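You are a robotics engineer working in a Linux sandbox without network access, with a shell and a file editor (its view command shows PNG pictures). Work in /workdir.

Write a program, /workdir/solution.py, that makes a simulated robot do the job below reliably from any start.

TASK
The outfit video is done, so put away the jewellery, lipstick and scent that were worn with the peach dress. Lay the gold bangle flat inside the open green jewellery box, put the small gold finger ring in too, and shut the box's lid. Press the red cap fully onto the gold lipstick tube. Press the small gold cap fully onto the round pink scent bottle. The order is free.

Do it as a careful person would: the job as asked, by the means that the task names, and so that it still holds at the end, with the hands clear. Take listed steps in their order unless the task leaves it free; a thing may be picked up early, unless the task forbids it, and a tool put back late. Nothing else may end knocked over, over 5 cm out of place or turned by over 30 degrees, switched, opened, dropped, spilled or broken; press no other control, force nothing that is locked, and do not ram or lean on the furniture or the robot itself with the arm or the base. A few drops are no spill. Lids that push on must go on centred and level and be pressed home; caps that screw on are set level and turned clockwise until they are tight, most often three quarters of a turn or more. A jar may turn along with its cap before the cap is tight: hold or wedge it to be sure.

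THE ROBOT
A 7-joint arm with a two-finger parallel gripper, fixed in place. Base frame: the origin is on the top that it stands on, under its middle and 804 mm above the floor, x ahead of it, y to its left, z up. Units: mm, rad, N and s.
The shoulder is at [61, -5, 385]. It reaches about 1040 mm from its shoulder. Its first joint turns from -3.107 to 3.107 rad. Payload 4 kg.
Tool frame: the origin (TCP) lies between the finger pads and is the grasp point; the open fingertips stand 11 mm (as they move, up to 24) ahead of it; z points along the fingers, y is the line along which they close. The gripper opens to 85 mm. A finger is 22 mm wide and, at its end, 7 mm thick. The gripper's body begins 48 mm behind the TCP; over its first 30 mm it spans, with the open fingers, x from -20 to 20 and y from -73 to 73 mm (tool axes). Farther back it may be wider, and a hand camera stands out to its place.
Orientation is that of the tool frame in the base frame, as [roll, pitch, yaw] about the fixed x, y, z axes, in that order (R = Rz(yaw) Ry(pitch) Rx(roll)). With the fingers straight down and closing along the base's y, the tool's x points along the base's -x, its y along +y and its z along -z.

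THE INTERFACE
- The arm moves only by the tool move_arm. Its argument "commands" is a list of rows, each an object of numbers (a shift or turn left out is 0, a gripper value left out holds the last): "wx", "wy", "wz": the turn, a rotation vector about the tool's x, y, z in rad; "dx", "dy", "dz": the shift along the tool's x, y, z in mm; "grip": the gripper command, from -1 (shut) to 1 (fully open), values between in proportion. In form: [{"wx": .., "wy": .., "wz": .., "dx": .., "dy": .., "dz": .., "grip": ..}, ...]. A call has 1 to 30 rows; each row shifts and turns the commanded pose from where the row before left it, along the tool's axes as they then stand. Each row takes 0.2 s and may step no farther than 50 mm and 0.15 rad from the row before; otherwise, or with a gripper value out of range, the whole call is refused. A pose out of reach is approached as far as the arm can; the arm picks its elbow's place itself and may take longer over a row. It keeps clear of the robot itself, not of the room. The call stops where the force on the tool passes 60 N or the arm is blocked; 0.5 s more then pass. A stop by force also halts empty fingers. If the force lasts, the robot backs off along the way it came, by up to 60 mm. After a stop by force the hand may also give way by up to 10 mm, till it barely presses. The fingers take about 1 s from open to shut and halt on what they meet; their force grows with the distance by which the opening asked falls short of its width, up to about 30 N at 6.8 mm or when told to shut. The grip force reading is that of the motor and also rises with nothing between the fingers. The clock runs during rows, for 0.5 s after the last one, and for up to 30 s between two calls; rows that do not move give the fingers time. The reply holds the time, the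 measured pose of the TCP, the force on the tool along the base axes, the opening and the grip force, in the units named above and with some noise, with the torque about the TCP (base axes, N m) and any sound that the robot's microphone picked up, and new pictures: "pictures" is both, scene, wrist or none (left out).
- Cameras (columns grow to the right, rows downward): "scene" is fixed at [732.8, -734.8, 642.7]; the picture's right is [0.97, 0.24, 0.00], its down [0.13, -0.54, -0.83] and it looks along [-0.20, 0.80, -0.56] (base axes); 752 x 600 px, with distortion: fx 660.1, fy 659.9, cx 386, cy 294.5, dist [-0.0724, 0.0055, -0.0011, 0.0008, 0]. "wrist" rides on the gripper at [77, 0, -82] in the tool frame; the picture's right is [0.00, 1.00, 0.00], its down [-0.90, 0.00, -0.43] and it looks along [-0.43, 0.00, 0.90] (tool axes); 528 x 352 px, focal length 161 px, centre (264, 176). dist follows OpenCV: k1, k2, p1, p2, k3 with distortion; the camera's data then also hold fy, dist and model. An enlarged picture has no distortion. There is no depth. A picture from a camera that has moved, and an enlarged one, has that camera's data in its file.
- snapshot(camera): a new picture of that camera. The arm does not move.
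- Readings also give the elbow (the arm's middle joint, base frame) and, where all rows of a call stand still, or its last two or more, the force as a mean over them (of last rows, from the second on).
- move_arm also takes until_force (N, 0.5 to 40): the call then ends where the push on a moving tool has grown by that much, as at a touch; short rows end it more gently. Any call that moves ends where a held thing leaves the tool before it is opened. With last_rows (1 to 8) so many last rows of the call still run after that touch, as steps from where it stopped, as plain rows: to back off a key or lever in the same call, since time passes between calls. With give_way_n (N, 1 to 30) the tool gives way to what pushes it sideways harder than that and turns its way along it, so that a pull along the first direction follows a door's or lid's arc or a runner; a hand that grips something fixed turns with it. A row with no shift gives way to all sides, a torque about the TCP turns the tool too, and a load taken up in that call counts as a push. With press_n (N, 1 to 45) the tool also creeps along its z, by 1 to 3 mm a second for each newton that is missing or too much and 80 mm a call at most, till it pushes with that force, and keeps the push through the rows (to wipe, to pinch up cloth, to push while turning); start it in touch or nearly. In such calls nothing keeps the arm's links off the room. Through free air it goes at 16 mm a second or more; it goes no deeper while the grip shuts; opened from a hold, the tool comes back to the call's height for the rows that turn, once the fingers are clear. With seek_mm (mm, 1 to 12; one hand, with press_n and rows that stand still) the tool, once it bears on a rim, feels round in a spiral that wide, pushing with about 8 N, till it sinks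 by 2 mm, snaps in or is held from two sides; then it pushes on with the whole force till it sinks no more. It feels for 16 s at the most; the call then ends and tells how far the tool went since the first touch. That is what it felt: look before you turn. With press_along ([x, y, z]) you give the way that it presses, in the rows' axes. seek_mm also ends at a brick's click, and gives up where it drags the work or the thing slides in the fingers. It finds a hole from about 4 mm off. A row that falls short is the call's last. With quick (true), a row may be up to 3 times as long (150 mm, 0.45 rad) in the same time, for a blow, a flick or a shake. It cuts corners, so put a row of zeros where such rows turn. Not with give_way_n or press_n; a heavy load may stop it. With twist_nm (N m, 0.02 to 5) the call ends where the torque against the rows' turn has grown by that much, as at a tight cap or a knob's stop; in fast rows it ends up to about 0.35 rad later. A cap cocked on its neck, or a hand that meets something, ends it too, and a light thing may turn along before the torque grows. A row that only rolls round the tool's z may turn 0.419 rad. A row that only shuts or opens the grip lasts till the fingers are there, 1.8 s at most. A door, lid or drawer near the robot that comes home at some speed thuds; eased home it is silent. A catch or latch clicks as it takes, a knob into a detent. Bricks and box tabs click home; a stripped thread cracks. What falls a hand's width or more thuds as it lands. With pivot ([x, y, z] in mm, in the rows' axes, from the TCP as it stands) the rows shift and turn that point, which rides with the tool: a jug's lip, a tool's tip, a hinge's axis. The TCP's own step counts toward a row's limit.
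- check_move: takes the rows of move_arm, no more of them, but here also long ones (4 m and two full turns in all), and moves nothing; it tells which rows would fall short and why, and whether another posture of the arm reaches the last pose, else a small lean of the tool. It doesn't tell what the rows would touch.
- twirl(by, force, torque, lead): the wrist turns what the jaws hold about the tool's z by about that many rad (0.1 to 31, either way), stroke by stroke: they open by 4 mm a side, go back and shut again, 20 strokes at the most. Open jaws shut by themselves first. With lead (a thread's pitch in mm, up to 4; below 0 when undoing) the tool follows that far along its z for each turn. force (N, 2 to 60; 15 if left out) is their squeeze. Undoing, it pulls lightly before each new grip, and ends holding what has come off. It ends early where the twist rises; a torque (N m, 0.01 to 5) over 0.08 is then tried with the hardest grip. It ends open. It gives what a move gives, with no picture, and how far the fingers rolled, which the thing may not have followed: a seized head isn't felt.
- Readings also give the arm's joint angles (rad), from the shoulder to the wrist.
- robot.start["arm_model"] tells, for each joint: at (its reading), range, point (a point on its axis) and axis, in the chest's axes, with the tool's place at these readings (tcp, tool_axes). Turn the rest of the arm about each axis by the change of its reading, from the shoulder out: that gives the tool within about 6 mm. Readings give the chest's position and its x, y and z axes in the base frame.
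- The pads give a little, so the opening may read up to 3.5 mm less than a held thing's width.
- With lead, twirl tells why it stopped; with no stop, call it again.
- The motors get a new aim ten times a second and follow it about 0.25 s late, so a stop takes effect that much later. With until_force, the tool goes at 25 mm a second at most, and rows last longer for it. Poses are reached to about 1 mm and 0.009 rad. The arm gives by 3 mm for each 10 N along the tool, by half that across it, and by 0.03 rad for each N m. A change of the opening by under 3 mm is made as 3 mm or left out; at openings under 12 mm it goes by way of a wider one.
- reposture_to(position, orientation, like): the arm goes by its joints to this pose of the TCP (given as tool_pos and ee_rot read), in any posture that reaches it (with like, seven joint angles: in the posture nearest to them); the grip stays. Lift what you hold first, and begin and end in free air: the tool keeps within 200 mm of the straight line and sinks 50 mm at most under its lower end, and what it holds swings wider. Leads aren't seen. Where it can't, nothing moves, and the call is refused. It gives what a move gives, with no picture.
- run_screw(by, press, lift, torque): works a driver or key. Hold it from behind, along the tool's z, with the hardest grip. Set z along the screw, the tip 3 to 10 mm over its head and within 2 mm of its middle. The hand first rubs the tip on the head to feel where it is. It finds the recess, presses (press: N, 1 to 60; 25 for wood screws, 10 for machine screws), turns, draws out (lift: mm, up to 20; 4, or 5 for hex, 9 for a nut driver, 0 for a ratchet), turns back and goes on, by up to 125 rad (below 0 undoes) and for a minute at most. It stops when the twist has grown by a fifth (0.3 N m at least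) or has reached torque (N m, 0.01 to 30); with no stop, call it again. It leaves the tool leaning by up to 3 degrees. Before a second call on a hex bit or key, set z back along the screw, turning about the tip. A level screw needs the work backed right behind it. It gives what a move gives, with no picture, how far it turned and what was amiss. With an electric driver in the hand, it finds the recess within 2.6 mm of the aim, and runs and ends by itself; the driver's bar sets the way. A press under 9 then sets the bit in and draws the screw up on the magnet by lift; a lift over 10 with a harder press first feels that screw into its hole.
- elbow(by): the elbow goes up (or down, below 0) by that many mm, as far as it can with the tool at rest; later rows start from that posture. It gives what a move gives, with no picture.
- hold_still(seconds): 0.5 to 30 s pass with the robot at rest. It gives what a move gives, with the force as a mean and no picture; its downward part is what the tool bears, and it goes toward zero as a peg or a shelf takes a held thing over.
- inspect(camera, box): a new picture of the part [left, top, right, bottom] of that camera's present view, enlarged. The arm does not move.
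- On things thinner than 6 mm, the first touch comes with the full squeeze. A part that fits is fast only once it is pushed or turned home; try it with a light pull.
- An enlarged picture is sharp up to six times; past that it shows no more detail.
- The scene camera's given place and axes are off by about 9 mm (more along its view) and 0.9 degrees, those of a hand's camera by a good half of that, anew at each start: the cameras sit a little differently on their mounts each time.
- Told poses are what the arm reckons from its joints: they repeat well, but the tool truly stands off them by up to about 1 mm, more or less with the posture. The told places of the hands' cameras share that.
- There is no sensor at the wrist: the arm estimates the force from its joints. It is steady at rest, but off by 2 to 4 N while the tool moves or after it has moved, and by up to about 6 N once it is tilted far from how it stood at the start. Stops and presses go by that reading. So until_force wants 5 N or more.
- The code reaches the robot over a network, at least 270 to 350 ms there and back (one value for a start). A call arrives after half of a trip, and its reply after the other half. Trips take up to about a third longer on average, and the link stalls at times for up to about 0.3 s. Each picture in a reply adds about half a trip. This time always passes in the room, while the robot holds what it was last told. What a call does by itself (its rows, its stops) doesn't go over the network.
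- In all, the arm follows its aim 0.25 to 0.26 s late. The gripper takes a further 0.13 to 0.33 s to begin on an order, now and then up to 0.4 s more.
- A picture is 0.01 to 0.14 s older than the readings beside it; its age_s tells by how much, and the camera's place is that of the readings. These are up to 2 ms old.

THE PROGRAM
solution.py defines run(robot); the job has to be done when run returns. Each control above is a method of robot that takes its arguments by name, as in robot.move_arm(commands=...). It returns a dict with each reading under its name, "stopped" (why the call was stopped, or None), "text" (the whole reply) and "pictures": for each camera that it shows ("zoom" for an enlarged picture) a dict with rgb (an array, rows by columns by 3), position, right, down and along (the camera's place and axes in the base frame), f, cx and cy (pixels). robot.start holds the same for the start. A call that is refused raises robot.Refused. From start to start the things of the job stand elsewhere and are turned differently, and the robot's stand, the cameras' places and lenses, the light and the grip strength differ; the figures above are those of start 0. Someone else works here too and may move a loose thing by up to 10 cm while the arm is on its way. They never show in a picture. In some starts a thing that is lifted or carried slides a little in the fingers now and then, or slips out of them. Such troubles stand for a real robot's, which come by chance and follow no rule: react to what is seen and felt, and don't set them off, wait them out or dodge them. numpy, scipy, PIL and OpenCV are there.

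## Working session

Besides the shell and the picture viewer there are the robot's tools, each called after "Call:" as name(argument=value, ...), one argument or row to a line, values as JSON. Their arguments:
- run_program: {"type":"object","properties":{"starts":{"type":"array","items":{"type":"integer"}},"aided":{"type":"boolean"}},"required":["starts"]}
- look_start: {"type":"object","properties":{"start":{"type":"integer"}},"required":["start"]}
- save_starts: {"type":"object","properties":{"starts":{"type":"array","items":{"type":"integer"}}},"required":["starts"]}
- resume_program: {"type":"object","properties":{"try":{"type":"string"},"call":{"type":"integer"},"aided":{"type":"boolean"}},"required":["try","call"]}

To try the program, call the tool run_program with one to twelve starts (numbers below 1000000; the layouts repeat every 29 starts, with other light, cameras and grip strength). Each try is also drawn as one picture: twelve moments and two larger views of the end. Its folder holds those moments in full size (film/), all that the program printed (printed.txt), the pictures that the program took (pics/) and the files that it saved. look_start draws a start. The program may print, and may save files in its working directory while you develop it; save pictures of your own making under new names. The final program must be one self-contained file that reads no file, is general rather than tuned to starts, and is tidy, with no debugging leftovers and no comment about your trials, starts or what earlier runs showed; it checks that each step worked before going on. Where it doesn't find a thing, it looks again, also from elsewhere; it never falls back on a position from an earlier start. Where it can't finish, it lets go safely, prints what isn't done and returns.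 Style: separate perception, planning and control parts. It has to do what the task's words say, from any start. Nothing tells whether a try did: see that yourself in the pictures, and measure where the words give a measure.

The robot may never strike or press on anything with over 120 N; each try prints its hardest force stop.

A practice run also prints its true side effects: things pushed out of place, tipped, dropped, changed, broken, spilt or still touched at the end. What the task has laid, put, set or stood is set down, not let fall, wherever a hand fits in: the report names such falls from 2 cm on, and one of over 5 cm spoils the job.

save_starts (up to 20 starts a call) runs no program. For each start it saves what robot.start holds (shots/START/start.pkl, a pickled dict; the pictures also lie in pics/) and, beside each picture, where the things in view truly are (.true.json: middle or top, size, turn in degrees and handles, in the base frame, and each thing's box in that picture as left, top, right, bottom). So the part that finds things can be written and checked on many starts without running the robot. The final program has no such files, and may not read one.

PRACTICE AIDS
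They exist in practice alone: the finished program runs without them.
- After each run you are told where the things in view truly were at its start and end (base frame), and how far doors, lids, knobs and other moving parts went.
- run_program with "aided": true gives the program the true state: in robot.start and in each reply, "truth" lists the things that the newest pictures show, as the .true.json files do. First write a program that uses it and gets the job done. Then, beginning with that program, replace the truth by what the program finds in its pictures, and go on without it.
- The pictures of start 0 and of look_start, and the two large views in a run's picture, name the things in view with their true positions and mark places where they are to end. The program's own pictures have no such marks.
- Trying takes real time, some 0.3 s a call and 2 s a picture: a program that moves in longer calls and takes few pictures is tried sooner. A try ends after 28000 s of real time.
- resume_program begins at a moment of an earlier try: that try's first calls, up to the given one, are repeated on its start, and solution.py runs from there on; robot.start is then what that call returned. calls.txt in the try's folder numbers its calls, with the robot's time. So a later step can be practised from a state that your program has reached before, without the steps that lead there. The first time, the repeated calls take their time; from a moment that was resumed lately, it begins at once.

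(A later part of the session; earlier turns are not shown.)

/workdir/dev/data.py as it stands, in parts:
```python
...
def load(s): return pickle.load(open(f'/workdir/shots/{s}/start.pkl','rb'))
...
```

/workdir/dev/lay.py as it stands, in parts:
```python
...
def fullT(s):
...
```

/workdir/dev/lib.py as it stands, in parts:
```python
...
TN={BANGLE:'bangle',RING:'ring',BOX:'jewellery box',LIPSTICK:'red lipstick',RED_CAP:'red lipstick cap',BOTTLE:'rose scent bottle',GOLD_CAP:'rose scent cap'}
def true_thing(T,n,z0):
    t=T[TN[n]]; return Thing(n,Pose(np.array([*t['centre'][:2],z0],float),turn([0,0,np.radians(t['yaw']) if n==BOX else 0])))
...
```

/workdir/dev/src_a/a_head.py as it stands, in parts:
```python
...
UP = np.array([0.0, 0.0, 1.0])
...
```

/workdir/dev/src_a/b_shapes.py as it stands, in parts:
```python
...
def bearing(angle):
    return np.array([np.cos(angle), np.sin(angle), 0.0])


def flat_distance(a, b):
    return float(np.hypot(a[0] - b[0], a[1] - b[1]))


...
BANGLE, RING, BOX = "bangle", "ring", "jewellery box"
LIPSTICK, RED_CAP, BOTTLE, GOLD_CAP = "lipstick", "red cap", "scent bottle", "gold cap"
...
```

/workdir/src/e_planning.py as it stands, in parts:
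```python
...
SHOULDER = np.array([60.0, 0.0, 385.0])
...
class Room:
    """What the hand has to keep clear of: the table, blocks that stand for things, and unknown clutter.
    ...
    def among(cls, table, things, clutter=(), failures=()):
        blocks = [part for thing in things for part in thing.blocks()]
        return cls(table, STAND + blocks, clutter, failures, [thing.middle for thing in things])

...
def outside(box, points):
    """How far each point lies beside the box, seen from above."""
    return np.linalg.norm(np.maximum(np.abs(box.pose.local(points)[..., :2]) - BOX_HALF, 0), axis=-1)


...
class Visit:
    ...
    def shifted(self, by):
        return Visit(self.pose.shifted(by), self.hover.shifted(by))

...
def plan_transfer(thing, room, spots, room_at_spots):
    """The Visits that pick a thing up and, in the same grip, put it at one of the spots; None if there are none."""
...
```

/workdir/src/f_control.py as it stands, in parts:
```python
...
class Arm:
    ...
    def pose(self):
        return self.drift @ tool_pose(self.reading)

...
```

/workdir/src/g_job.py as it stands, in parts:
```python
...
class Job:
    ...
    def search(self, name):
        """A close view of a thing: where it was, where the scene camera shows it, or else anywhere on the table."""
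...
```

```bash
cd /workdir; cat src/b_shapes.py
```

```text
# ======================================================================================
# Geometry, and the shapes of the things and of the hand
# ======================================================================================

def turn(vector):
    return Rotation.from_rotvec(vector).as_matrix()


def angle_between(a, b):
    """The size of the turn from one orientation to another."""
    return Rotation.from_matrix(a.T @ b).magnitude()


def wrap(angle):
    return (angle + np.pi) % (2 * np.pi) - np.pi


def bearing(angle):
    return np.array([np.cos(angle), np.sin(angle), 0.0])


def flat_distance(a, b):
    return float(np.hypot(a[0] - b[0], a[1] - b[1]))


@dataclass(frozen=True)
class Pose:
    """A place and an orientation, whose columns are the axes."""
    p: np.ndarray
    R: np.ndarray

    def apply(self, points):
        return np.asarray(points) @ self.R.T + self.p

    def local(self, points):
        return (np.asarray(points) - self.p) @ self.R

    def shifted(self, by):
        return Pose(self.p + by, self.R)

    def inverse(self):
        return Pose(-self.R.T @ self.p, self.R.T)

    def __matmul__(self, other):
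        return Pose(self.apply(other.p), self.R @ other.R)


ORIGIN = Pose(np.zeros(3), np.eye(3))


def level(place, yaw=0.0):
    return Pose(np.asarray(place, float), turn(UP * yaw))


def tool_pose(reading):
    return Pose(np.array(reading["tool_pos"], float), Rotation.from_euler("xyz", reading["ee_rot"]).as_matrix())


def lathe(*profile):
    """Points of a round solid about z, from its (radius, height) pairs."""
    circle = np.array([bearing(a) for a in np.linspace(0, 2 * np.pi, 40, endpoint=False)])
    return np.vstack([circle * radius + UP * height for radius, height in profile])


def block(low, high, bevel=0.0):
    """Corner points of a block with bevelled edges."""
    corners = np.array(list(itertools.product(*zip(low, high))), float)
    inward = np.sign(corners.mean(0) - corners) * bevel
    return np.vstack([corners + inward * (1 - axis) for axis in np.eye(3)])


def hoop_pieces(radius, wire, pieces):
    """Convex pieces of a hoop that lies on z = 0."""
    around = np.linspace(0, 2 * np.pi, 12, endpoint=False)
    cuts = [np.outer(radius + wire * np.cos(around), bearing(a)) + np.outer(wire + wire * np.sin(around), UP)
            for a in np.linspace(0, 2 * np.pi, pieces + 1)]
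    return [np.vstack(pair) for pair in zip(cuts, cuts[1:])]


BOX_HALF = np.array([54.0, 79.2])
BOX_INNER_HALF = np.array([46.0, 70.0])
BOX_HEIGHT = 50.0
BOX_FLOOR = 6.0
HINGE = np.array([55.0, 0.0, 51.0])
LID_FRONT = -62.5
LID_TOP = 59.5
LID_OPEN = np.radians(100)
LID_SHUT = 0.03           # the largest angle that is measured on a shut lid
KNOB = np.array([-40.0, 0.0, LID_TOP])
KNOB_WIDTH = 14
PAD_HALF = 11.0

BANGLE, RING, BOX = "bangle", "ring", "jewellery box"
LIPSTICK, RED_CAP, BOTTLE, GOLD_CAP = "lipstick", "red cap", "scent bottle", "gold cap"
HOOPS = (BANGLE, RING)
TALL_THINGS = (BOX, BOTTLE, LIPSTICK, RED_CAP)


@dataclass(frozen=True)
class Socket:
    """Where a cap goes: the thing that takes it, and heights on that thing."""
    base: str
    rim: float            # where the cap's mouth meets the part that guides it
    home: float           # where the mouth is once the cap is on


SOCKETS = {RED_CAP: Socket(LIPSTICK, 45.5, 28.5), GOLD_CAP: Socket(BOTTLE, 67.5, 56.0)}

# Each thing as convex, coloured parts; its origin is the middle of its foot.
SHAPES = {
    BOX: [("green", block([*-BOX_HALF, 0], [*BOX_HALF, BOX_HEIGHT], 1.5)),
          ("green", block([LID_FRONT, -BOX_HALF[1], HINGE[2]], [*BOX_HALF, LID_TOP], 1.5)),
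          ("gold", lathe((4.5, 0), (6.9, 11), (6.3, 13), (4.4, 14)) + KNOB)],
    BOTTLE: [("pink", lathe((21, 4), (23, 10), (22, 44), (19, 52))),
             ("gold", lathe((7.1, 55.1), (7.1, 66.4)))],
    LIPSTICK: [("gold", lathe((9.3, 0), (9.3, 27.9))),
               ("gold", lathe((7.5, 27.9), (7.5, 44.8))),
               ("red", lathe((5.8, 44.8), (5.8, 57.8), (0.5, 61.6)))],
    RED_CAP: [("red", lathe((9.6, 0), (9.6, 38.7), (9.1, 39.2)))],
    BANGLE: [("gold", piece) for piece in hoop_pieces(32.6, 2.8, 16)],
    GOLD_CAP: [("gold", lathe((10.5, 0), (10.5, 20.0), (10.0, 20.5)))],
    RING: [("gold", piece) for piece in hoop_pieces(10.5, 1.9, 12)],
}


@dataclass(frozen=True)
class Thing:
    """A thing of the job at a pose. `lid` is the opening angle of the box."""
    name: str
    pose: Pose
    lid: float = LID_OPEN

    @cached_property
    def height(self):
        return max(points[:, 2].max() for _, points in SHAPES[self.name])

    @cached_property
    def radius(self):
        return max(np.hypot(points[:, 0], points[:, 1]).max() for _, points in SHAPES[self.name])

    @property
    def axis(self):
        return self.pose.R[:, 2]

    @property
    def middle(self):
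        return self.pose.apply(UP * self.height / 2)

    @property
    def lid_pose(self):
        """Takes points of the shut lid to where they are now."""
        swing = turn([0, self.lid, 0])
        return self.pose @ Pose(HINGE - swing @ HINGE, swing)

    def parts(self):
        """(colour, points) of each convex part, where it is now."""
        frames = [self.pose] * len(SHAPES[self.name])
        if self.name == BOX:
            frames[1:] = [self.lid_pose] * 2
        return [(colour, frame.apply(points)) for frame, (colour, points) in zip(frames, SHAPES[self.name])]

    def blocks(self):
        """Blocks that hold the thing, as (frame, low corner, high corner); the box's leave its inside free."""
        shapes = [points for _, points in SHAPES[self.name]]
        if self.name != BOX:
            frames = [level(np.zeros(3), np.arctan2(*points.mean(0)[1::-1])) for points in shapes]
            shapes = [frame.local(points) for frame, points in zip(frames, shapes)]
            return [(self.pose @ frame, points.min(0), points.max(0)) for frame, points in zip(frames, shapes)]
        (x, y), (inner_x, inner_y), z = BOX_HALF + 1, BOX_INNER_HALF, BOX_HEIGHT
        walls = [((-x, -y, 0), (-inner_x, y, z)), ((inner_x, -y, 0), (x, y, z)),
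                 ((-x, -y, 0), (x, -inner_y, z)), ((-x, inner_y, 0), (x, y, z))]
        lid = [(self.lid_pose, points.min(0), points.max(0)) for points in shapes[1:]]
        return [(self.pose, *np.array(pair)) for pair in walls] + lid

    def landmark(self):
        """Points of the part that places the thing best in a picture."""
        return next(points for colour, points in self.parts() if colour != "pink")

    def screens(self):
        """Convex point sets with which the thing may hide others."""
        if self.name == BOX:
            return [frame.apply(block(low, high)) for frame, low, high in self.blocks()]
        return [points for _, points in self.parts()]

    def points(self):
        return np.vstack([points for _, points in self.parts()])

    def nudged(self, by):
        """The thing shifted by[:3], turned about its middle by[3:6], and its lid swung by[6]."""
        swing = turn(by[3:6])
        pose = Pose(self.middle + by[:3] + swing @ (self.pose.p - self.middle), swing @ self.pose.R)
        return Thing(self.name, pose, self.lid + by[6])

    def shifted(self, by):
        return replace(self, pose=self.pose.shifted(by))


def fingertip(opening):
    """How far the fingertips stand ahead of the TCP."""
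    return float(np.interp(opening, [0, 15, 25, 40, 60, 85], [23.9, 24.0, 23.8, 22.4, 18.8, 11.0]))


def surface(low, high, step):
    """Points on the faces of a block."""
    axes = [np.linspace(a, b, int(np.ceil((b - a) / step)) + 1) for a, b in zip(low, high)]
    grid = np.array(list(itertools.product(*axes)))
    return grid[np.any(np.isclose(grid, low) | np.isclose(grid, high), axis=1)]


@lru_cache(maxsize=None)
def hand_points(opening):
    """Points on the hand, in the tool frame."""
    tip, pad, knuckle = fingertip(opening), opening / 2, 63 + opening / 9
    finger = np.array([(11, pad, tip - 38), (11, pad, tip), (11, pad + 7.5, tip), (11, pad + 7.5, tip - 6),
                       (11, pad + 14, tip - 9), (11, pad + 20, tip - 33), (14, pad + 32, tip - 45),
                       (20, knuckle, -56), (20, knuckle, -92)])
    edge = np.vstack([np.linspace(a, b, int(np.linalg.norm(b - a) / 6) + 2) for a, b in zip(finger, finger[1:])])
    fingers = [edge * [x, y, 1] for x in (-1, 0, 1) for y in (-1, 1)]
    body = lathe((22, -45), (30, -62), (39, -75), (39, -100), (42, -120), (49, -140), (49, -165), (49, -200))[::2]
    fittings = [surface((64, -18, -120), (108, 18, -74), 13), surface((30, -50, -167), (82, 50, -132), 20),
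                surface((-60, -20, -123), (-38, 20, -85), 14)]
    return np.vstack([*fingers, body, *fittings])


def hand_screens(opening):
    """The two halves of the hand that stand in its camera's view, as convex point sets in the tool frame."""
    points = hand_points(opening)
    points = points[points[:, 2] > -70] * [1.1, 1, 1] + UP
    return [points[points[:, 1] * side >= 0] for side in (-1, 1)]
```

View /workdir/runs/048_start317/film.png

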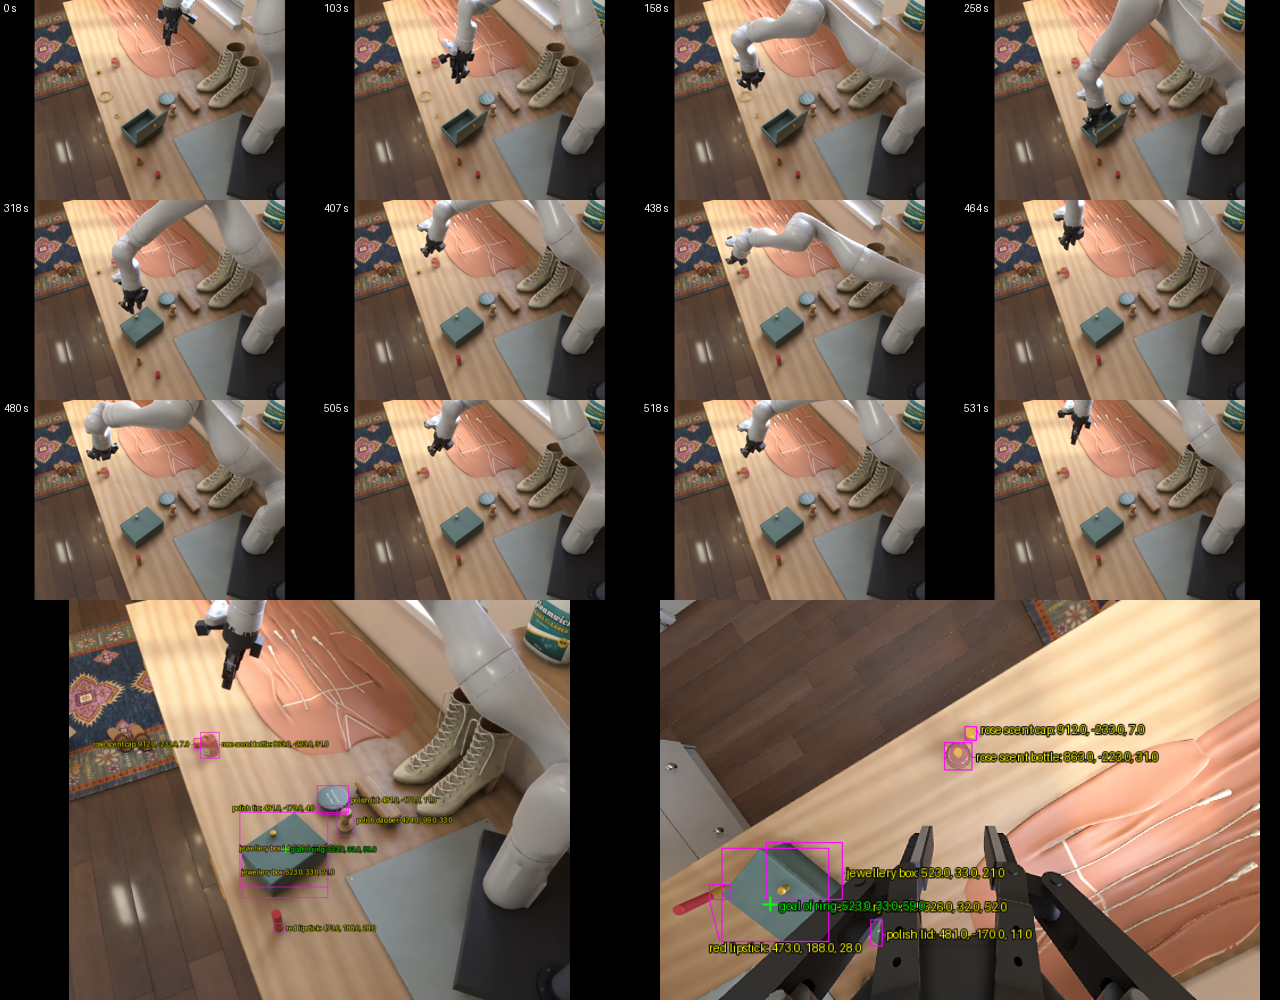

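```bash
cd /workdir; cat dev/lib.py; cat dev/plan2.py | head -60; cat dev/build.sh; cat dev/edit.py; cat dev/lay.py; grep -h "TRUTH" runs/04[3-8]*/log.txt | grep -v "tilt [1-9]" | awk '{$1="";print}' | grep -i "bottle\|lipstick" | grep -v "cap" | head -40
```

```text
import sys,glob; sys.path.insert(0,'/workdir/dev')
exec(''.join(open(f).read() for f in sorted(glob.glob('/workdir/src/[a-z]_*.py'))))
from data import *
TN={BANGLE:'bangle',RING:'ring',BOX:'jewellery box',LIPSTICK:'red lipstick',RED_CAP:'red lipstick cap',BOTTLE:'rose scent bottle',GOLD_CAP:'rose scent cap'}
def true_thing(T,n,z0):
    t=T[TN[n]]; return Thing(n,Pose(np.array([*t['centre'][:2],z0],float),turn([0,0,np.radians(t['yaw']) if n==BOX else 0])))
def remounted(camera, mount): return camera @ Pose(mount[:3], turn(mount[3:]))
def overlay(view,things,zoom=1):
    im=cv2.resize(view.rgb,None,fx=zoom,fy=zoom,interpolation=cv2.INTER_CUBIC)
    for t in things:
        o=trace(view,t,2.5,())
        if not o: continue
        px=view.project(t.points()); pts=px[o.ends[:,0]]*(1-o.along[:,None])+px[o.ends[:,1]]*o.along[:,None]
        for p,s in zip(pts,o.seen): cv2.circle(im,tuple(np.round(((p+.5)*zoom-.5)*16).astype(int)),8,(0,255,0) if s else (0,0,255),-1,cv2.LINE_AA,4)
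    return im[:,:,::-1].copy()
from lay import *
def d(p):
    a=azimuth(wrist_of(p)); z=p.R[:,2]
    return '%4.1f/%3d/%3d'%(twist_of(p),np.degrees(np.arcsin(z@bearing(a))),np.degrees(np.arcsin(z@bearing(a+np.pi/2))))
for s in eval(sys.argv[1]):
    T,z0=fullT(s); th={n:true_thing(T,n,z0) for n in TN if TN[n] in T}; o=[]
    oth=lambda *x:[t for n,t in th.items() if n not in x]
    for n in (BANGLE,RING,BOX,RED_CAP,GOLD_CAP):
        if n not in th: continue
        if n==BOX: th[BOX]=replace(th[BOX],lid=0); continue
        base=SOCKETS[n].base if n in SOCKETS else BOX
        spots=floor_spots(th[BOX],th[BANGLE] if n==RING else None) if base==BOX else [(0,th[base].pose.shifted(UP*SOCKETS[n].home))]
        r1=Room.among(z0,oth(n)); r2=Room.among(z0,oth(n,*(HOOPS if base==BOX else [base]))); vw=plan_transfer(th[n],r1,spots,r2)
        if not vw: o.append('none'); continue
        v,w=vw; grip=th[n].pose.inverse()@v.pose
        if n in SOCKETS or v.pose.R[2,2]>-0.999: o.append('%s %s s%.1f > %s s%.1f'%(n[:3],d(v.pose),r1.sway(v.pose),d(w.pose),r2.sway(w.pose)))
        th[n]=Thing(n,w.pose@grip.inverse())
    print('%2d'%s,' | '.join(o),flush=True)
#!/bin/bash
cd /workdir; cat src/[a-z]_*.py > solution.py; [ "$1" = final ] || cat dev/debug.py >> solution.py; python -m pyflakes solution.py 2>/dev/null; python -c "import ast;ast.parse(open('solution.py').read())"; wc -l solution.py
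def sub(path, old, new):
    s=open(path).read(); assert s.count(old)==1,(path,s.count(old),old[:70]); open(path,'w').write(s.replace(old,new))
def cut(path, start, end, new=''):
    s=open(path).read(); assert s.count(start)==1,(path,s.count(start),start); a=s.index(start); b=s.index(end,a+1) if end else len(s); open(path,'w').write(s[:a]+new+s[b:])
B,V,C,P,F,J=['src/%s.py'%n for n in ('b_shapes','c_vision','d_cameras','e_planning','f_control','g_job')]
from lib import *
def fullT(s):
    T=truth(s); z0=T['jewellery box']['foot_top_z'][0]
    loc={'polish tin':(0,0),'red lipstick cap':(-99,382),'rose scent cap':(431,-63)}
    ref=[n for n in loc if n in T]
    if not ref:
        T['polish tin']=dict(centre=[410,-170,0],yaw=135); ref=['polish tin']
    ref=ref[0]
    for n,h in [('red lipstick cap',20),('rose scent cap',11)]:
        if n not in T:
            d=Rotation.from_euler('z',T[ref]['yaw']-135,degrees=True).apply([*(np.array(loc[n])-loc[ref]),0])
            T[n]=dict(centre=[T[ref]['centre'][0]+d[0],T[ref]['centre'][1]+d[1],z0+h])
    return T,z0
if __name__=='__main__':
  for s in range(29):
    T,z0=fullT(s); o=[]
    for n in TN:
        if TN[n] not in T: o.append(n[:4]+' ?'); continue
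        c=T[TN[n]]['centre']; az=np.degrees(np.arctan2(c[1],c[0]-60))
        o.append('%s %3d@%4d'%(n[:5],np.hypot(c[0]-60,c[1]),az)+(' y%4d'%((T[TN[n]]['yaw']-az+180)%360-180) if n==BOX else ''))
    print('%2d'%s,int(z0),'|'.join(o))
 TRUTH rose scent bottle [846.0, -317.0, 31.0] (#257) -> [863.0, -223.0, 31.0] tilt 0
 TRUTH rose scent bottle [798.0, -158.0, 31.0] (#73) -> [747.0, -136.0, 31.0] tilt 0
 TRUTH rose scent bottle [727.0, 418.0, 31.0] (#254) -> [633.0, 407.0, 31.0] tilt 0
```

```bash
cd /workdir; cat > dev/moves.py <<'E'
import glob,re,math,collections
seen={}
for f in sorted(glob.glob('runs/*/log.txt')):
    s=int(f.split('start')[1].split('/')[0])
    for l in open(f):
        m=re.search(r'#(\d+) TRUTH (.*?) \[(.*?)\] \(#(\d+)\) -> \[(.*?)\] tilt (\d+)',l)
        if not m: continue
        a=eval(m[3]); b=eval(m[5]); d=math.hypot(a[0]-b[0],a[1]-b[1])
        if abs(a[2]-b[2])<1.5 and 15<d<110 and int(m[6])<3 and a[2]<35:
            seen.setdefault((s,m[2]),[]).append((f.split('/')[1][:3],int(m[1]),a,b,round(d)))
for k,v in sorted(seen.items()): print(k,len(v),v[-1])
print(len({int(f.split('start')[1].split('/')[0]) for f in glob.glob('runs/*/log.txt')}))
E
python dev/moves.py | cut -c1-170
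```

```text
(15, 'ring') 1 ('020', 96, (616.0, -69.0, 2.0), (609.0, -96.0, 2.0), 28)
(16, 'rose scent bottle') 1 ('020', 209, (687.0, -342.0, 31.0), (739.0, -328.0, 31.0), 54)
(19, 'red lipstick cap') 1 ('020', 143, (306.0, 206.0, 16.0), (322.0, 210.0, 16.0), 16)
(33, 'jewellery box') 1 ('023', 71, (645.0, -100.0, 21.0), (704.0, -144.0, 21.0), 74)
(44, 'ring') 1 ('023', 101, (616.0, -69.0, 2.0), (603.0, -112.0, 2.0), 45)
(102, 'ring') 1 ('024', 103, (616.0, -69.0, 2.0), (604.0, -109.0, 2.0), 42)
(103, 'ring') 7 ('027', 127, (588.0, -125.0, -2.0), (588.0, -95.0, -2.0), 30)
(107, 'ring') 1 ('026', 63, (587.0, -279.0, -2.0), (595.0, -250.0, -2.0), 30)
(108, 'ring') 5 ('027', 124, (558.0, -36.0, -2.0), (559.0, -6.0, -2.0), 30)
(112, 'rose scent bottle') 1 ('025', 282, (617.0, -213.0, 31.0), (710.0, -245.0, 31.0), 98)
(116, 'rose scent bottle') 2 ('025', 263, (766.0, -184.0, 31.0), (740.0, -205.0, 31.0), 33)
(131, 'ring') 2 ('041', 104, (616.0, -69.0, 2.0), (628.0, -110.0, 2.0), 43)
(133, 'rose scent bottle') 2 ('028', 244, (867.0, -337.0, 31.0), (899.0, -340.0, 31.0), 32)
(135, 'rose scent bottle') 1 ('029', 253, (652.0, -95.0, 31.0), (592.0, -65.0, 31.0), 67)
(136, 'rose scent bottle') 2 ('029', 249, (676.0, -312.0, 31.0), (631.0, -296.0, 31.0), 48)
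(141, 'rose scent bottle') 1 ('029', 244, (617.0, -213.0, 31.0), (671.0, -239.0, 31.0), 60)
(160, 'ring') 2 ('042', 102, (616.0, -69.0, 2.0), (627.0, -111.0, 2.0), 43)
(189, 'ring') 1 ('042', 105, (616.0, -69.0, 2.0), (628.0, -110.0, 2.0), 43)
(305, 'ring') 1 ('046', 103, (616.0, -69.0, 2.0), (628.0, -112.0, 2.0), 45)
(313, 'bangle') 1 ('048', 193, (567.0, 76.0, 5.0), (595.0, 60.0, 5.0), 32)
(313, 'jewellery box') 1 ('048', 193, (560.0, 63.0, 21.0), (587.0, 46.0, 21.0), 32)
(313, 'ring') 1 ('048', 193, (570.0, 77.0, 4.0), (598.0, 61.0, 4.0), 32)
(317, 'rose scent bottle') 1 ('048', 258, (846.0, -317.0, 31.0), (863.0, -223.0, 31.0), 96)
(319, 'rose scent bottle') 1 ('048', 74, (798.0, -158.0, 31.0), (747.0, -136.0, 31.0), 56)
(321, 'rose scent bottle') 1 ('048', 255, (727.0, 418.0, 31.0), (633.0, 407.0, 31.0), 95)
114
```

```bash
cd /workdir; cat dev/data.py; cat dev/debug.py | head -150; python - <<'E'
import pickle
c=pickle.load(open('dev/clutter.pkl','rb')); print(type(c), list(c)[:5] if isinstance(c,dict) else len(c))
E
```

```text
import pickle, json, numpy as np, cv2
def load(s): return pickle.load(open(f'/workdir/shots/{s}/start.pkl','rb'))
def truth(s):
    out={}
    for c in ['scene','wrist']:
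        for t in json.load(open(f'/workdir/shots/{s}/pics/000_{c}.true.json'))['things']:
            if 'centre' in t: out.setdefault(t['name'],t)
    return out
def loadpic(path):
    d=json.load(open(path[:-4]+'.json'))
    d={k:(np.array(v) if isinstance(v,list) else v) for k,v in d.items()}
    d['rgb']=cv2.imread(path)[:,:,::-1].copy()
    return d
import glob
def dataset(s):
    d=pickle.load(open(glob.glob(f'/workdir/runs/008_start{s}/data.pkl')[0],'rb'))
    for x in d['D']: x['pic']['rgb']=cv2.imdecode(x['pic']['rgb'],1)
    return d
SS=[0,1,2,4,7,8,9,12,15,20,22,27]
def picof(d,n):
    calls=[int(l.split()[0]) for l in open(d+'/calls.txt') if ' inspect' in l]
    return loadpic(sorted(glob.glob(d+'/pics/*_zoom.png'),key=lambda p:int(p.split('/')[-1].split('_')[0]))[calls.index(n)])


# ---------------- dev only ----------------
import time as _time, traceback as _tb, pickle as _pk
_T0=_time.process_time()
_STATE={'n':0,'truth':{}}
_TN={BANGLE:'bangle',RING:'ring',BOX:'jewellery box',LIPSTICK:'red lipstick',RED_CAP:'red lipstick cap',BOTTLE:'rose scent bottle',GOLD_CAP:'rose scent cap'}
_LOG=open('log.txt','w')
def _log(*a): _LOG.write(' '.join(str(x) for x in a)+'\n'); _LOG.flush()
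np.set_printoptions(precision=2,suppress=True,linewidth=200)
class _Spy:
    def __init__(s,r): s.r=r; s.start=r.start; s.Refused=r.Refused
    def __getattr__(s,k):
        f=getattr(s.r,k)
        def g(**kw):
            r=f(**kw); _STATE['n']+=1
            for t in r.get('truth') or []:
                if 'centre' in t and t['name'] in _TN.values():
                    o=_STATE['truth'].get(t['name'])
                    if o and not (_STATE.get('job') and _STATE['job'].held and _TN[_STATE['job'].held.name]==t['name']) and (np.linalg.norm(np.subtract(o[0]['centre'],t['centre']))>2.5 or abs(o[0].get('tilt',0)-t.get('tilt',0))>3): _log('   #%d TRUTH'%_STATE['n'],t['name'],o[0]['centre'],'(#%d)'%o[1],'->',t['centre'],'tilt',t.get('tilt'))
                    _STATE['truth'][t['name']]=(t,_STATE['n'])
            job=_STATE.get('job')
            if job and job.held and 'tool_pos' in r:
                e=_STATE['truth'].get(_TN[job.held.name])
                if e and e[1]==_STATE['n']:
                    rel=tool_pose(r).local(e[0]['centre']); o=_STATE.get('rel')
                    if o is None or o[0]!=len(job.vacated) or np.linalg.norm(rel-o[1])>1.8: _log('   #%d REL'%_STATE['n'],job.held.name,rel,'believed',job.load(ORIGIN).middle,'tilt',e[0].get('tilt'),'' if o is None or o[0]!=len(job.vacated) else 'SLID'); _STATE['rel']=(len(job.vacated),rel)
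            if k in('move_arm','elbow','reposture_to','hold_still'):
                c=kw.get('commands',[{}]); _log('   #%d'%_STATE['n'],'t',r['time'],'rows',len(c) if k=='move_arm' else k,'g=%.2f'%c[0]['grip'] if 'grip' in c[0] else '', 'F' if 'until_force' in kw else '',r['tool_pos'],r['ee_rot'],'f',r['ft_force'],'w',r['grip_width'],'q',np.round(r['joint angles'],1),r.get('heard') or '',(r['stopped'] or '')[:200])
            return r
        return g
def _err(t):
    e=_STATE['truth'].get(_TN[t.name])
    if not e or e[1]<_STATE['n']-1: return ''
    c=np.array(e[0]['centre']); m=t.pose.apply(UP*25) if t.name==BOX else t.middle
    return 'ERR %s tilt %s'%(m-c,e[0].get('tilt'))
def _overlay(view,t,tag,screens=()):
    im=view.rgb.copy(); o=trace(view,t,2.5,screens)
    if o:
        px=view.project(t.points()); pts=px[o.ends[:,0]]*(1-o.along[:,None])+px[o.ends[:,1]]*o.along[:,None]
        for p,s in zip(pts[::2],o.seen[::2]): cv2.circle(im,tuple(np.round(p*16).astype(int).tolist()),8,(0,255,0) if s else (0,0,255),-1,cv2.LINE_AA,4)
    cv2.imwrite('o%03d_%s.jpg'%(_STATE['n'],tag.replace(' ','')),im[:,:,::-1])
_fit=fit
def fit(views,thing,*a,**k):
    r=_fit(views,thing,*a,**k); inhand=np.linalg.norm(views[-1].pose.p)<130
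    _log('   #%d fit'%_STATE['n'],thing.name,len(views),'sup %.2f'%r.support,r.thing.pose.p,'moved',r.thing.middle-thing.middle,'rot',np.degrees(Rotation.from_matrix(r.thing.pose.R@thing.pose.R.T).as_rotvec()),'lid %.1f'%np.degrees(r.thing.lid) if thing.name==BOX else '','INHAND' if inhand else _err(r.thing))
    _overlay(views[-1],r.thing,thing.name,a[2] if len(a)>2 else ()); return r
_interpret=interpret
def interpret(views,*a):
    global fit
    f=fit; fit=_fit
    try: t=_interpret(views,*a)
    finally: fit=f
    _pk.dump(([(v.rgb,v.pose.p,v.pose.R,v.f,v.centre) for v in views],a[0],a[1][0].name,[(g.pose.p,g.pose.R) for g in a[1]],[(g.name,g.pose.p,g.pose.R,g.lid) for g in a[2]],_STATE['truth'].get(_TN[a[1][0].name])),open('i%03d.pkl'%_STATE['n'],'wb'))
    _log('   #%d interpret'%_STATE['n'],t and (t.middle,'axis',t.axis,_err(t)))
    if t: _overlay(views[-1],t,'i'+t.name)
    return t
_detect=detect
def detect(view,colours,guesses,*a,**k):
    r=_detect(view,colours,guesses,*a,**k); _log('   #%d detect'%_STATE['n'],guesses[0].name,[(round(s,2),t.middle.round().tolist()) for s,t in r]); return r
_displaced=displaced
def displaced(view,thing,others):
    colours, scale = unexplained(view, others), view.f / view.depth(thing.middle)
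    (here,near),(there,moved)=(match(view, colours, thing, int(reach * scale)) for reach in (12, 115))
    r=_displaced(view,thing,others)
    _log('   #%d watch'%_STATE['n'],thing.name,'here %.2f off %.0f there %.2f off %.0f'%(here,flat_distance(near.middle,thing.middle),there,flat_distance(moved.middle,thing.middle)),'ALARM %s'%moved.middle if r else ''); return r
_sm=solve_calibration
def solve_calibration(*a):
    r=_sm(*a); _log('mount',r[0].p,np.degrees(Rotation.from_matrix(r[0].R).as_rotvec()),r[2],'dq',1000*r[1],r[3]); return r
def _wrap(cls,name):
    f=getattr(cls,name)
    def g(self,*a,**k):
        if isinstance(self,Job): _STATE['job']=self
        _log('>',name,*[x for x in a if isinstance(x,str)],'#%d cpu %.0f'%(_STATE['n'],_time.process_time()-_T0))
        try: r=f(self,*a,**k)
        except Setback as e: _log('<',name,'SETBACK',e); raise
        except Exception: _log('<',name,'CRASH',_tb.format_exc()); raise
        if isinstance(r,str): _log('<',name,r)
        return r
    setattr(cls,name,g)
for _n in ['locate','search','measure','calibrate','take','set_down','stow','shut_lid','cap','stand_up','put_back','put_on','seated','push_home','lay_again','sees_in_place','draw_out','bring','is_stowed','get_bearings','withdraw']: _wrap(Job,_n)
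_wrap(Arm,'press')
def _wrapf(name):
    f=globals()[name]
    def g(*a,**k):
        r=f(*a,**k); vs=(r or ()) if name=='plan_transfer' else (r[1] or ())
        for v in vs if len(a)<4 or name=='plan_transfer' else (): _log('   plan',name,v.pose.p,'twist %.2f tilt %.0f span %.0f'%(twist_of(v.pose),np.degrees(np.arccos(min(1,-v.pose.R[2,2]))),np.linalg.norm(wrist_of(v.pose)-SHOULDER)),'cost %.2f'%r[0] if name!='plan_transfer' else '')
        return r
    globals()[name]=g
_wrapf('plan_transfer'); _wrapf('plan_righting')
_run=run
def run(robot):
    try: _run(_Spy(robot))
    except Exception: _log(_tb.format_exc()); print(_tb.format_exc()[-600:])
    _log('END #%d cpu %.0f'%(_STATE['n'],_time.process_time()-_T0))
<class 'dict'> [0, 28, 27, 26, 25]
```

```bash
cd /workdir; cat > dev/mc1.py <<'E'
from lay import *
import time
rng=np.random.default_rng(int(sys.argv[1])); CL=pickle.load(open('dev/clutter.pkl','rb'))
bad=[];n=0
for s in range(29):
    T,z0=fullT(s); th={n_:true_thing(T,n_,z0) for n_ in TN if TN[n_] in T}
    if BOTTLE not in th: print(s,'no bottle'); continue
    th[BOX]=replace(th[BOX],lid=0); th.pop(RING,None); th.pop(BANGLE,None); th.pop(RED_CAP,None)
    for k in range(int(sys.argv[2])):
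        by=rng.uniform(30,100)*bearing(rng.uniform(0,7)); t=dict(th); t[BOTTLE]=th[BOTTLE].shifted(by)
        if flat_distance(t[BOTTLE].middle,t[GOLD_CAP].middle)<40 or outside(t[BOX],t[BOTTLE].middle)<30: continue
        oth=lambda *x:[q for m,q in t.items() if m not in x]
        n+=1
        vw=plan_transfer(t[GOLD_CAP],Room.among(z0,oth(GOLD_CAP)),[(0,t[BOTTLE].pose.shifted(UP*56))],Room.among(z0,oth(GOLD_CAP,BOTTLE)))
        if not vw:
            bad.append((s,by)); print(s,by.round(),'cap out %.0f bottle out %.0f apart %.0f box %.0f'%(flat_distance(t[GOLD_CAP].middle,SHOULDER),flat_distance(t[BOTTLE].middle,SHOULDER),flat_distance(t[BOTTLE].middle,t[GOLD_CAP].middle),outside(t[BOX],t[BOTTLE].middle)),flush=True)
print(len(bad),'of',n); pickle.dump(bad,open('dev/bad%s.pkl'%sys.argv[1],'wb'))
E
cd /workdir; export PYTHONPATH=dev OMP_NUM_THREADS=1; (timeout 560 python dev/mc1.py 1 20 > /tmp/mc1.txt 2>&1 &  timeout 560 python dev/mc1.py 2 20 > /tmp/mc2.txt 2>&1; wait); cat /tmp/mc1.txt /tmp/mc2.txt; python dev/lay.py | cut -c1-200
```

```text
Traceback (most recent call last):
  File "/workdir/dev/mc1.py", line 1, in <module>
    from lay import *
  File "/workdir/dev/lay.py", line 1, in <module>
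    from lib import *
  File "/workdir/dev/lib.py", line 2, in <module>
    exec(''.join(open(f).read() for f in sorted(glob.glob('/workdir/src/[a-z]_*.py'))))
    ~~~~^^^^^^^^^^^^^^^^^^^^^^^^^^^^^^^^^^^^^^^^^^^^^^^^^^^^^^^^^^^^^^^^^^^^^^^^^^^^^^^
  File "<string>", line 12, in <module>
ModuleNotFoundError: No module named 'cv2'
Traceback (most recent call last):
  File "/workdir/dev/mc1.py", line 1, in <module>
    from lay import *
  File "/workdir/dev/lay.py", line 1, in <module>
    from lib import *
  File "/workdir/dev/lib.py", line 2, in <module>
    exec(''.join(open(f).read() for f in sorted(glob.glob('/workdir/src/[a-z]_*.py'))))
    ~~~~^^^^^^^^^^^^^^^^^^^^^^^^^^^^^^^^^^^^^^^^^^^^^^^^^^^^^^^^^^^^^^^^^^^^^^^^^^^^^^^
  File "<string>", line 12, in <module>
ModuleNotFoundError: No module named 'cv2'Traceback (most recent call last):
  File "/workdir/dev/lay.py", line 1, in <module>
    from lib import *
  File "/workdir/dev/lib.py", line 2, in <module>
    exec(''.join(open(f).read() for f in sorted(glob.glob('/workdir/src/[a-z]_*.py'))))
    ~~~~^^^^^^^^^^^^^^^^^^^^^^^^^^^^^^^^^^^^^^^^^^^^^^^^^^^^^^^^^^^^^^^^^^^^^^^^^^^^^^^
  File "<string>", line 12, in <module>
ModuleNotFoundError: No module named 'cv2'
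```

```bash
cd /workdir; export OMP_NUM_THREADS=1; (timeout 560 python dev/mc1.py 1 20 > /tmp/mc1.txt 2>&1 &  timeout 560 python dev/mc1.py 2 20 > /tmp/mc2.txt 2>&1; wait); cat /tmp/mc1.txt /tmp/mc2.txt; python dev/lay.py | cut -c1-200
```

```text
2 [58.  2.  0.] cap out 840 bottle out 838 apart 47 box 356
2 [ 28. -39.   0.] cap out 840 bottle out 792 apart 54 box 324
3 [ 64. -74.   0.] cap out 748 bottle out 1002 apart 267 box 649
4 [-41.  89.   0.] cap out 839 bottle out 803 apart 49 box 135
5 [29. 40.  0.] cap out 815 bottle out 772 apart 47 box 216
10 [-28.  70.   0.] cap out 883 bottle out 842 apart 46 box 330
10 [ 4. 36.  0.] cap out 883 bottle out 882 apart 43 box 376
11 [ 23. -34.   0.] cap out 815 bottle out 785 apart 49 box 445
11 [ 14. -47.   0.] cap out 815 bottle out 780 apart 43 box 447
12 [48.  7.  0.] cap out 796 bottle out 1004 apart 214 box 508
12 [55. -6.  0.] cap out 796 bottle out 1005 apart 219 box 515
12 [82. 19.  0.] cap out 796 bottle out 1040 apart 250 box 543
12 [53. 74.  0.] cap out 796 bottle out 1039 apart 243 box 521
12 [59. 11.  0.] cap out 796 bottle out 1015 apart 225 box 519
12 [45. 32.  0.] cap out 796 bottle out 1012 apart 218 box 507
17 [81. 54.  0.] cap out 883 bottle out 874 apart 50 box 453
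22 [ 85. -50.   0.] cap out 838 bottle out 1058 apart 266 box 599
22 [85. 22.  0.] cap out 838 bottle out 1024 apart 207 box 553
22 [ 51. -13.   0.] cap out 838 bottle out 1010 apart 218 box 549
22 [ 65. -69.   0.] cap out 838 bottle out 1051 apart 274 box 598
22 [57. -7.  0.] cap out 838 bottle out 1013 apart 215 box 549
22 [79. 32.  0.] cap out 838 bottle out 1014 apart 196 box 542
27 [75. 34.  0.] cap out 883 bottle out 906 apart 50 box 444
27 [16. 34.  0.] cap out 883 bottle out 850 apart 71 box 394
24 of 544
0 [ -2. -60.   0.] cap out 815 bottle out 768 apart 47 box 340
0 [  7. -97.   0.] cap out 815 bottle out 787 apart 43 box 371
2 [67.  3.  0.] cap out 840 bottle out 846 apart 44 box 365
2 [ 44. -54.   0.] cap out 840 bottle out 799 apart 42 box 339
5 [ 33. -27.   0.] cap out 815 bottle out 796 apart 48 box 270
5 [89. 44.  0.] cap out 815 bottle out 829 apart 42 box 251
9 [14. 90.  0.] cap out 859 bottle out 833 apart 53 box 400
12 [68. 39.  0.] cap out 796 bottle out 1036 apart 242 box 530
12 [66. 66.  0.] cap out 796 bottle out 1047 apart 251 box 532
12 [31. 50.  0.] cap out 796 bottle out 1008 apart 212 box 495
17 [66. 63.  0.] cap out 883 bottle out 857 apart 51 box 438
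22 [98. 10.  0.] cap out 838 bottle out 1042 apart 225 box 571
22 [88. 13.  0.] cap out 838 bottle out 1031 apart 216 box 561
22 [ 95. -26.   0.] cap out 838 bottle out 1055 apart 251 box 591
24 [-58.  76.   0.] cap out 815 bottle out 777 apart 44 box 311
26 [ 89. -43.   0.] cap out 815 bottle out 1009 apart 202 box 549
27 [17. 60.  0.] cap out 883 bottle out 843 apart 55 box 381
27 [25. 92.  0.] cap out 883 bottle out 842 apart 41 box 373
28 [37. 91.  0.] cap out 815 bottle out 772 apart 47 box 419
19 of 554
 0 -4 bangl 668@ -20|ring 574@  -1|jewel 453@  12 y  47|lipst 388@  47|red c 328@  40|scent 754@ -12|gold  815@ -16
 1 -4 bangl 628@  40|ring 463@  23|jewel 436@  51 y-173|lipst 299@  39|red c 322@  97|scent 876@  28|gold  752@  30
 2 -4 bangl 625@  35|ring 514@  27|jewel 461@  53 y  70|lipst 297@  70|red c 325@  79|scent 787@  32|gold  840@  26
 3 -4 bangl 579@ -21|ring 469@   2|jewel 338@   8 y  96|lipst 321@  43|red c 278@  49|scent 914@ -20|gold  748@ -18
 4 -4 bangl 748@  -5|ring 645@  -1|jewel 593@  -9 y-128|lipst 344@  46|red c 377@  40|scent 869@ -20|gold  839@ -13
 5 -4 bangl 646@ -21|ring 633@ -11|jewel 557@   2 y  37|lipst 431@  37|red c 328@  40|scent 755@ -18|gold  815@ -16
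 6 -4 bangl 675@ -12|ring 555@  -4|jewel 509@  12 y  60|lipst 310@   4|red c 377@  40|scent 833@ -24|gold  839@ -13
 7 -4 bangl 639@  40|ring 658@  30|jewel 407@  54 y  40|lipst 492@  61|red c 322@  97|scent 846@  19|gold  752@  30
 8 0 bangl 414@   8|ring 340@  12|jewel 643@  -3 y-173|lipst 900@   5|red c 920@  -1|scent 257@  18|gold  243@ -19
 9 -4 bangl 736@ -15|ring 538@ -10|jewel 473@   4 y 121|lipst 320@ -12|red c 336@  31|scent 857@ -27|gold  858@ -18
10 -4 bangl 703@ -12|ring 532@ -11|jewel 469@   1 y  97|lipst 274@  25|red c 385@  33|scent 890@ -20|gold  883@ -15
11 -4 bangl 658@  -1|ring 675@ -14|jewel 372@  22 y-163|lipst 463@  48|red c 328@  40|scent 755@ -11|gold  815@ -16
12 0 bangl 729@  32|ring 626@  20|jewel 483@  49 y -84|lipst 249@  58|red c 320@  88|scent 957@  26|gold  796@  28
13 -4 bangl 572@ -17|ring 719@  -9|jewel 523@   0 y 168|lipst 371@  61|red c 328@  40|scent 873@ -25|gold  815@ -16
14 -4 bangl 801@ -22|ring 642@ -29|jewel 563@  -9 y-116|lipst 343@  74|red c 278@  49|scent 650@ -22|gold  748@ -18
15 0 bangl 428@ -11|ring 560@  -7|jewel 602@   4 y-112|lipst 768@   2|red c 920@  -1|scent 408@   0|gold  244@ -19
16 -4 bangl 591@ -21|ring 539@  -7|jewel 340@  -1 y -47|lipst 260@  22|red c 278@  49|scent 714@ -28|gold  747@ -18
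17 -4 bangl 684@  -2|ring 572@ -26|jewel 517@  13 y -73|lipst 324@  36|red c 385@  33|scent 817@ -23|gold  883@ -15
18 0 bangl 772@ -24|ring 345@ -20|jewel 405@  14 y  51|lipst 277@  -3|red c 288@  29|scent 853@ -33|gold  837@ -21
19 -4 bangl 667@ -20|ring 481@ -21|jewel 388@  24 y -77|lipst 501@  13|red c 328@  40|scent 599@  -9|gold  815@ -16
20 -4 bangl 490@ -16|ring 596@ -28|jewel 289@  19 y  35|lipst 264@  66|red c 278@  49|scent 733@ -26|gold  748@ -18
21 -4 bangl 626@ -16|ring 484@ -11|jewel 327@  19 y  22|lipst 268@ -13|red c 279@  39|scent 888@ -30|gold  792@ -19
22 0 bangl 703@ -16|ring 403@ -20|jewel 452@  -4 y -16|lipst 288@   2|red c 288@  29|scent 959@ -30|gold  837@ -21
23 -4 bangl 747@  -8|ring 653@  -2|jewel 503@   7 y 139|lipst 465@  33|red c 378@  40|scent 617@ -17|gold  839@ -13
24 -4 bangl 733@ -11|ring 605@  -4|jewel 462@   6 y  12|lipst 456@  28|red c 328@  40|scent 857@ -21|gold  815@ -16
25 -4 bangl 580@  -7|ring 535@   0|jewel 392@   0 y-130|lipst 467@   9|red c 328@  40|scent 596@ -20|gold  815@ -16
26 -4 bangl 552@   0|ring 453@  11|jewel 407@  -1 y-131|lipst 434@  27|red c 328@  40|scent 910@ -19|gold  815@ -16
27 -4 bangl 733@  -6|ring 615@   0|jewel 466@   4 y 147|lipst 454@  24|red c 385@  33|scent 847@ -21|gold  883@ -15
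28 -4 bangl 636@ -15|ring 607@  -5|jewel 329@  11 y  -5|lipst 394@  45|red c 328@  40|scent 771@ -25|gold  815@ -16
```

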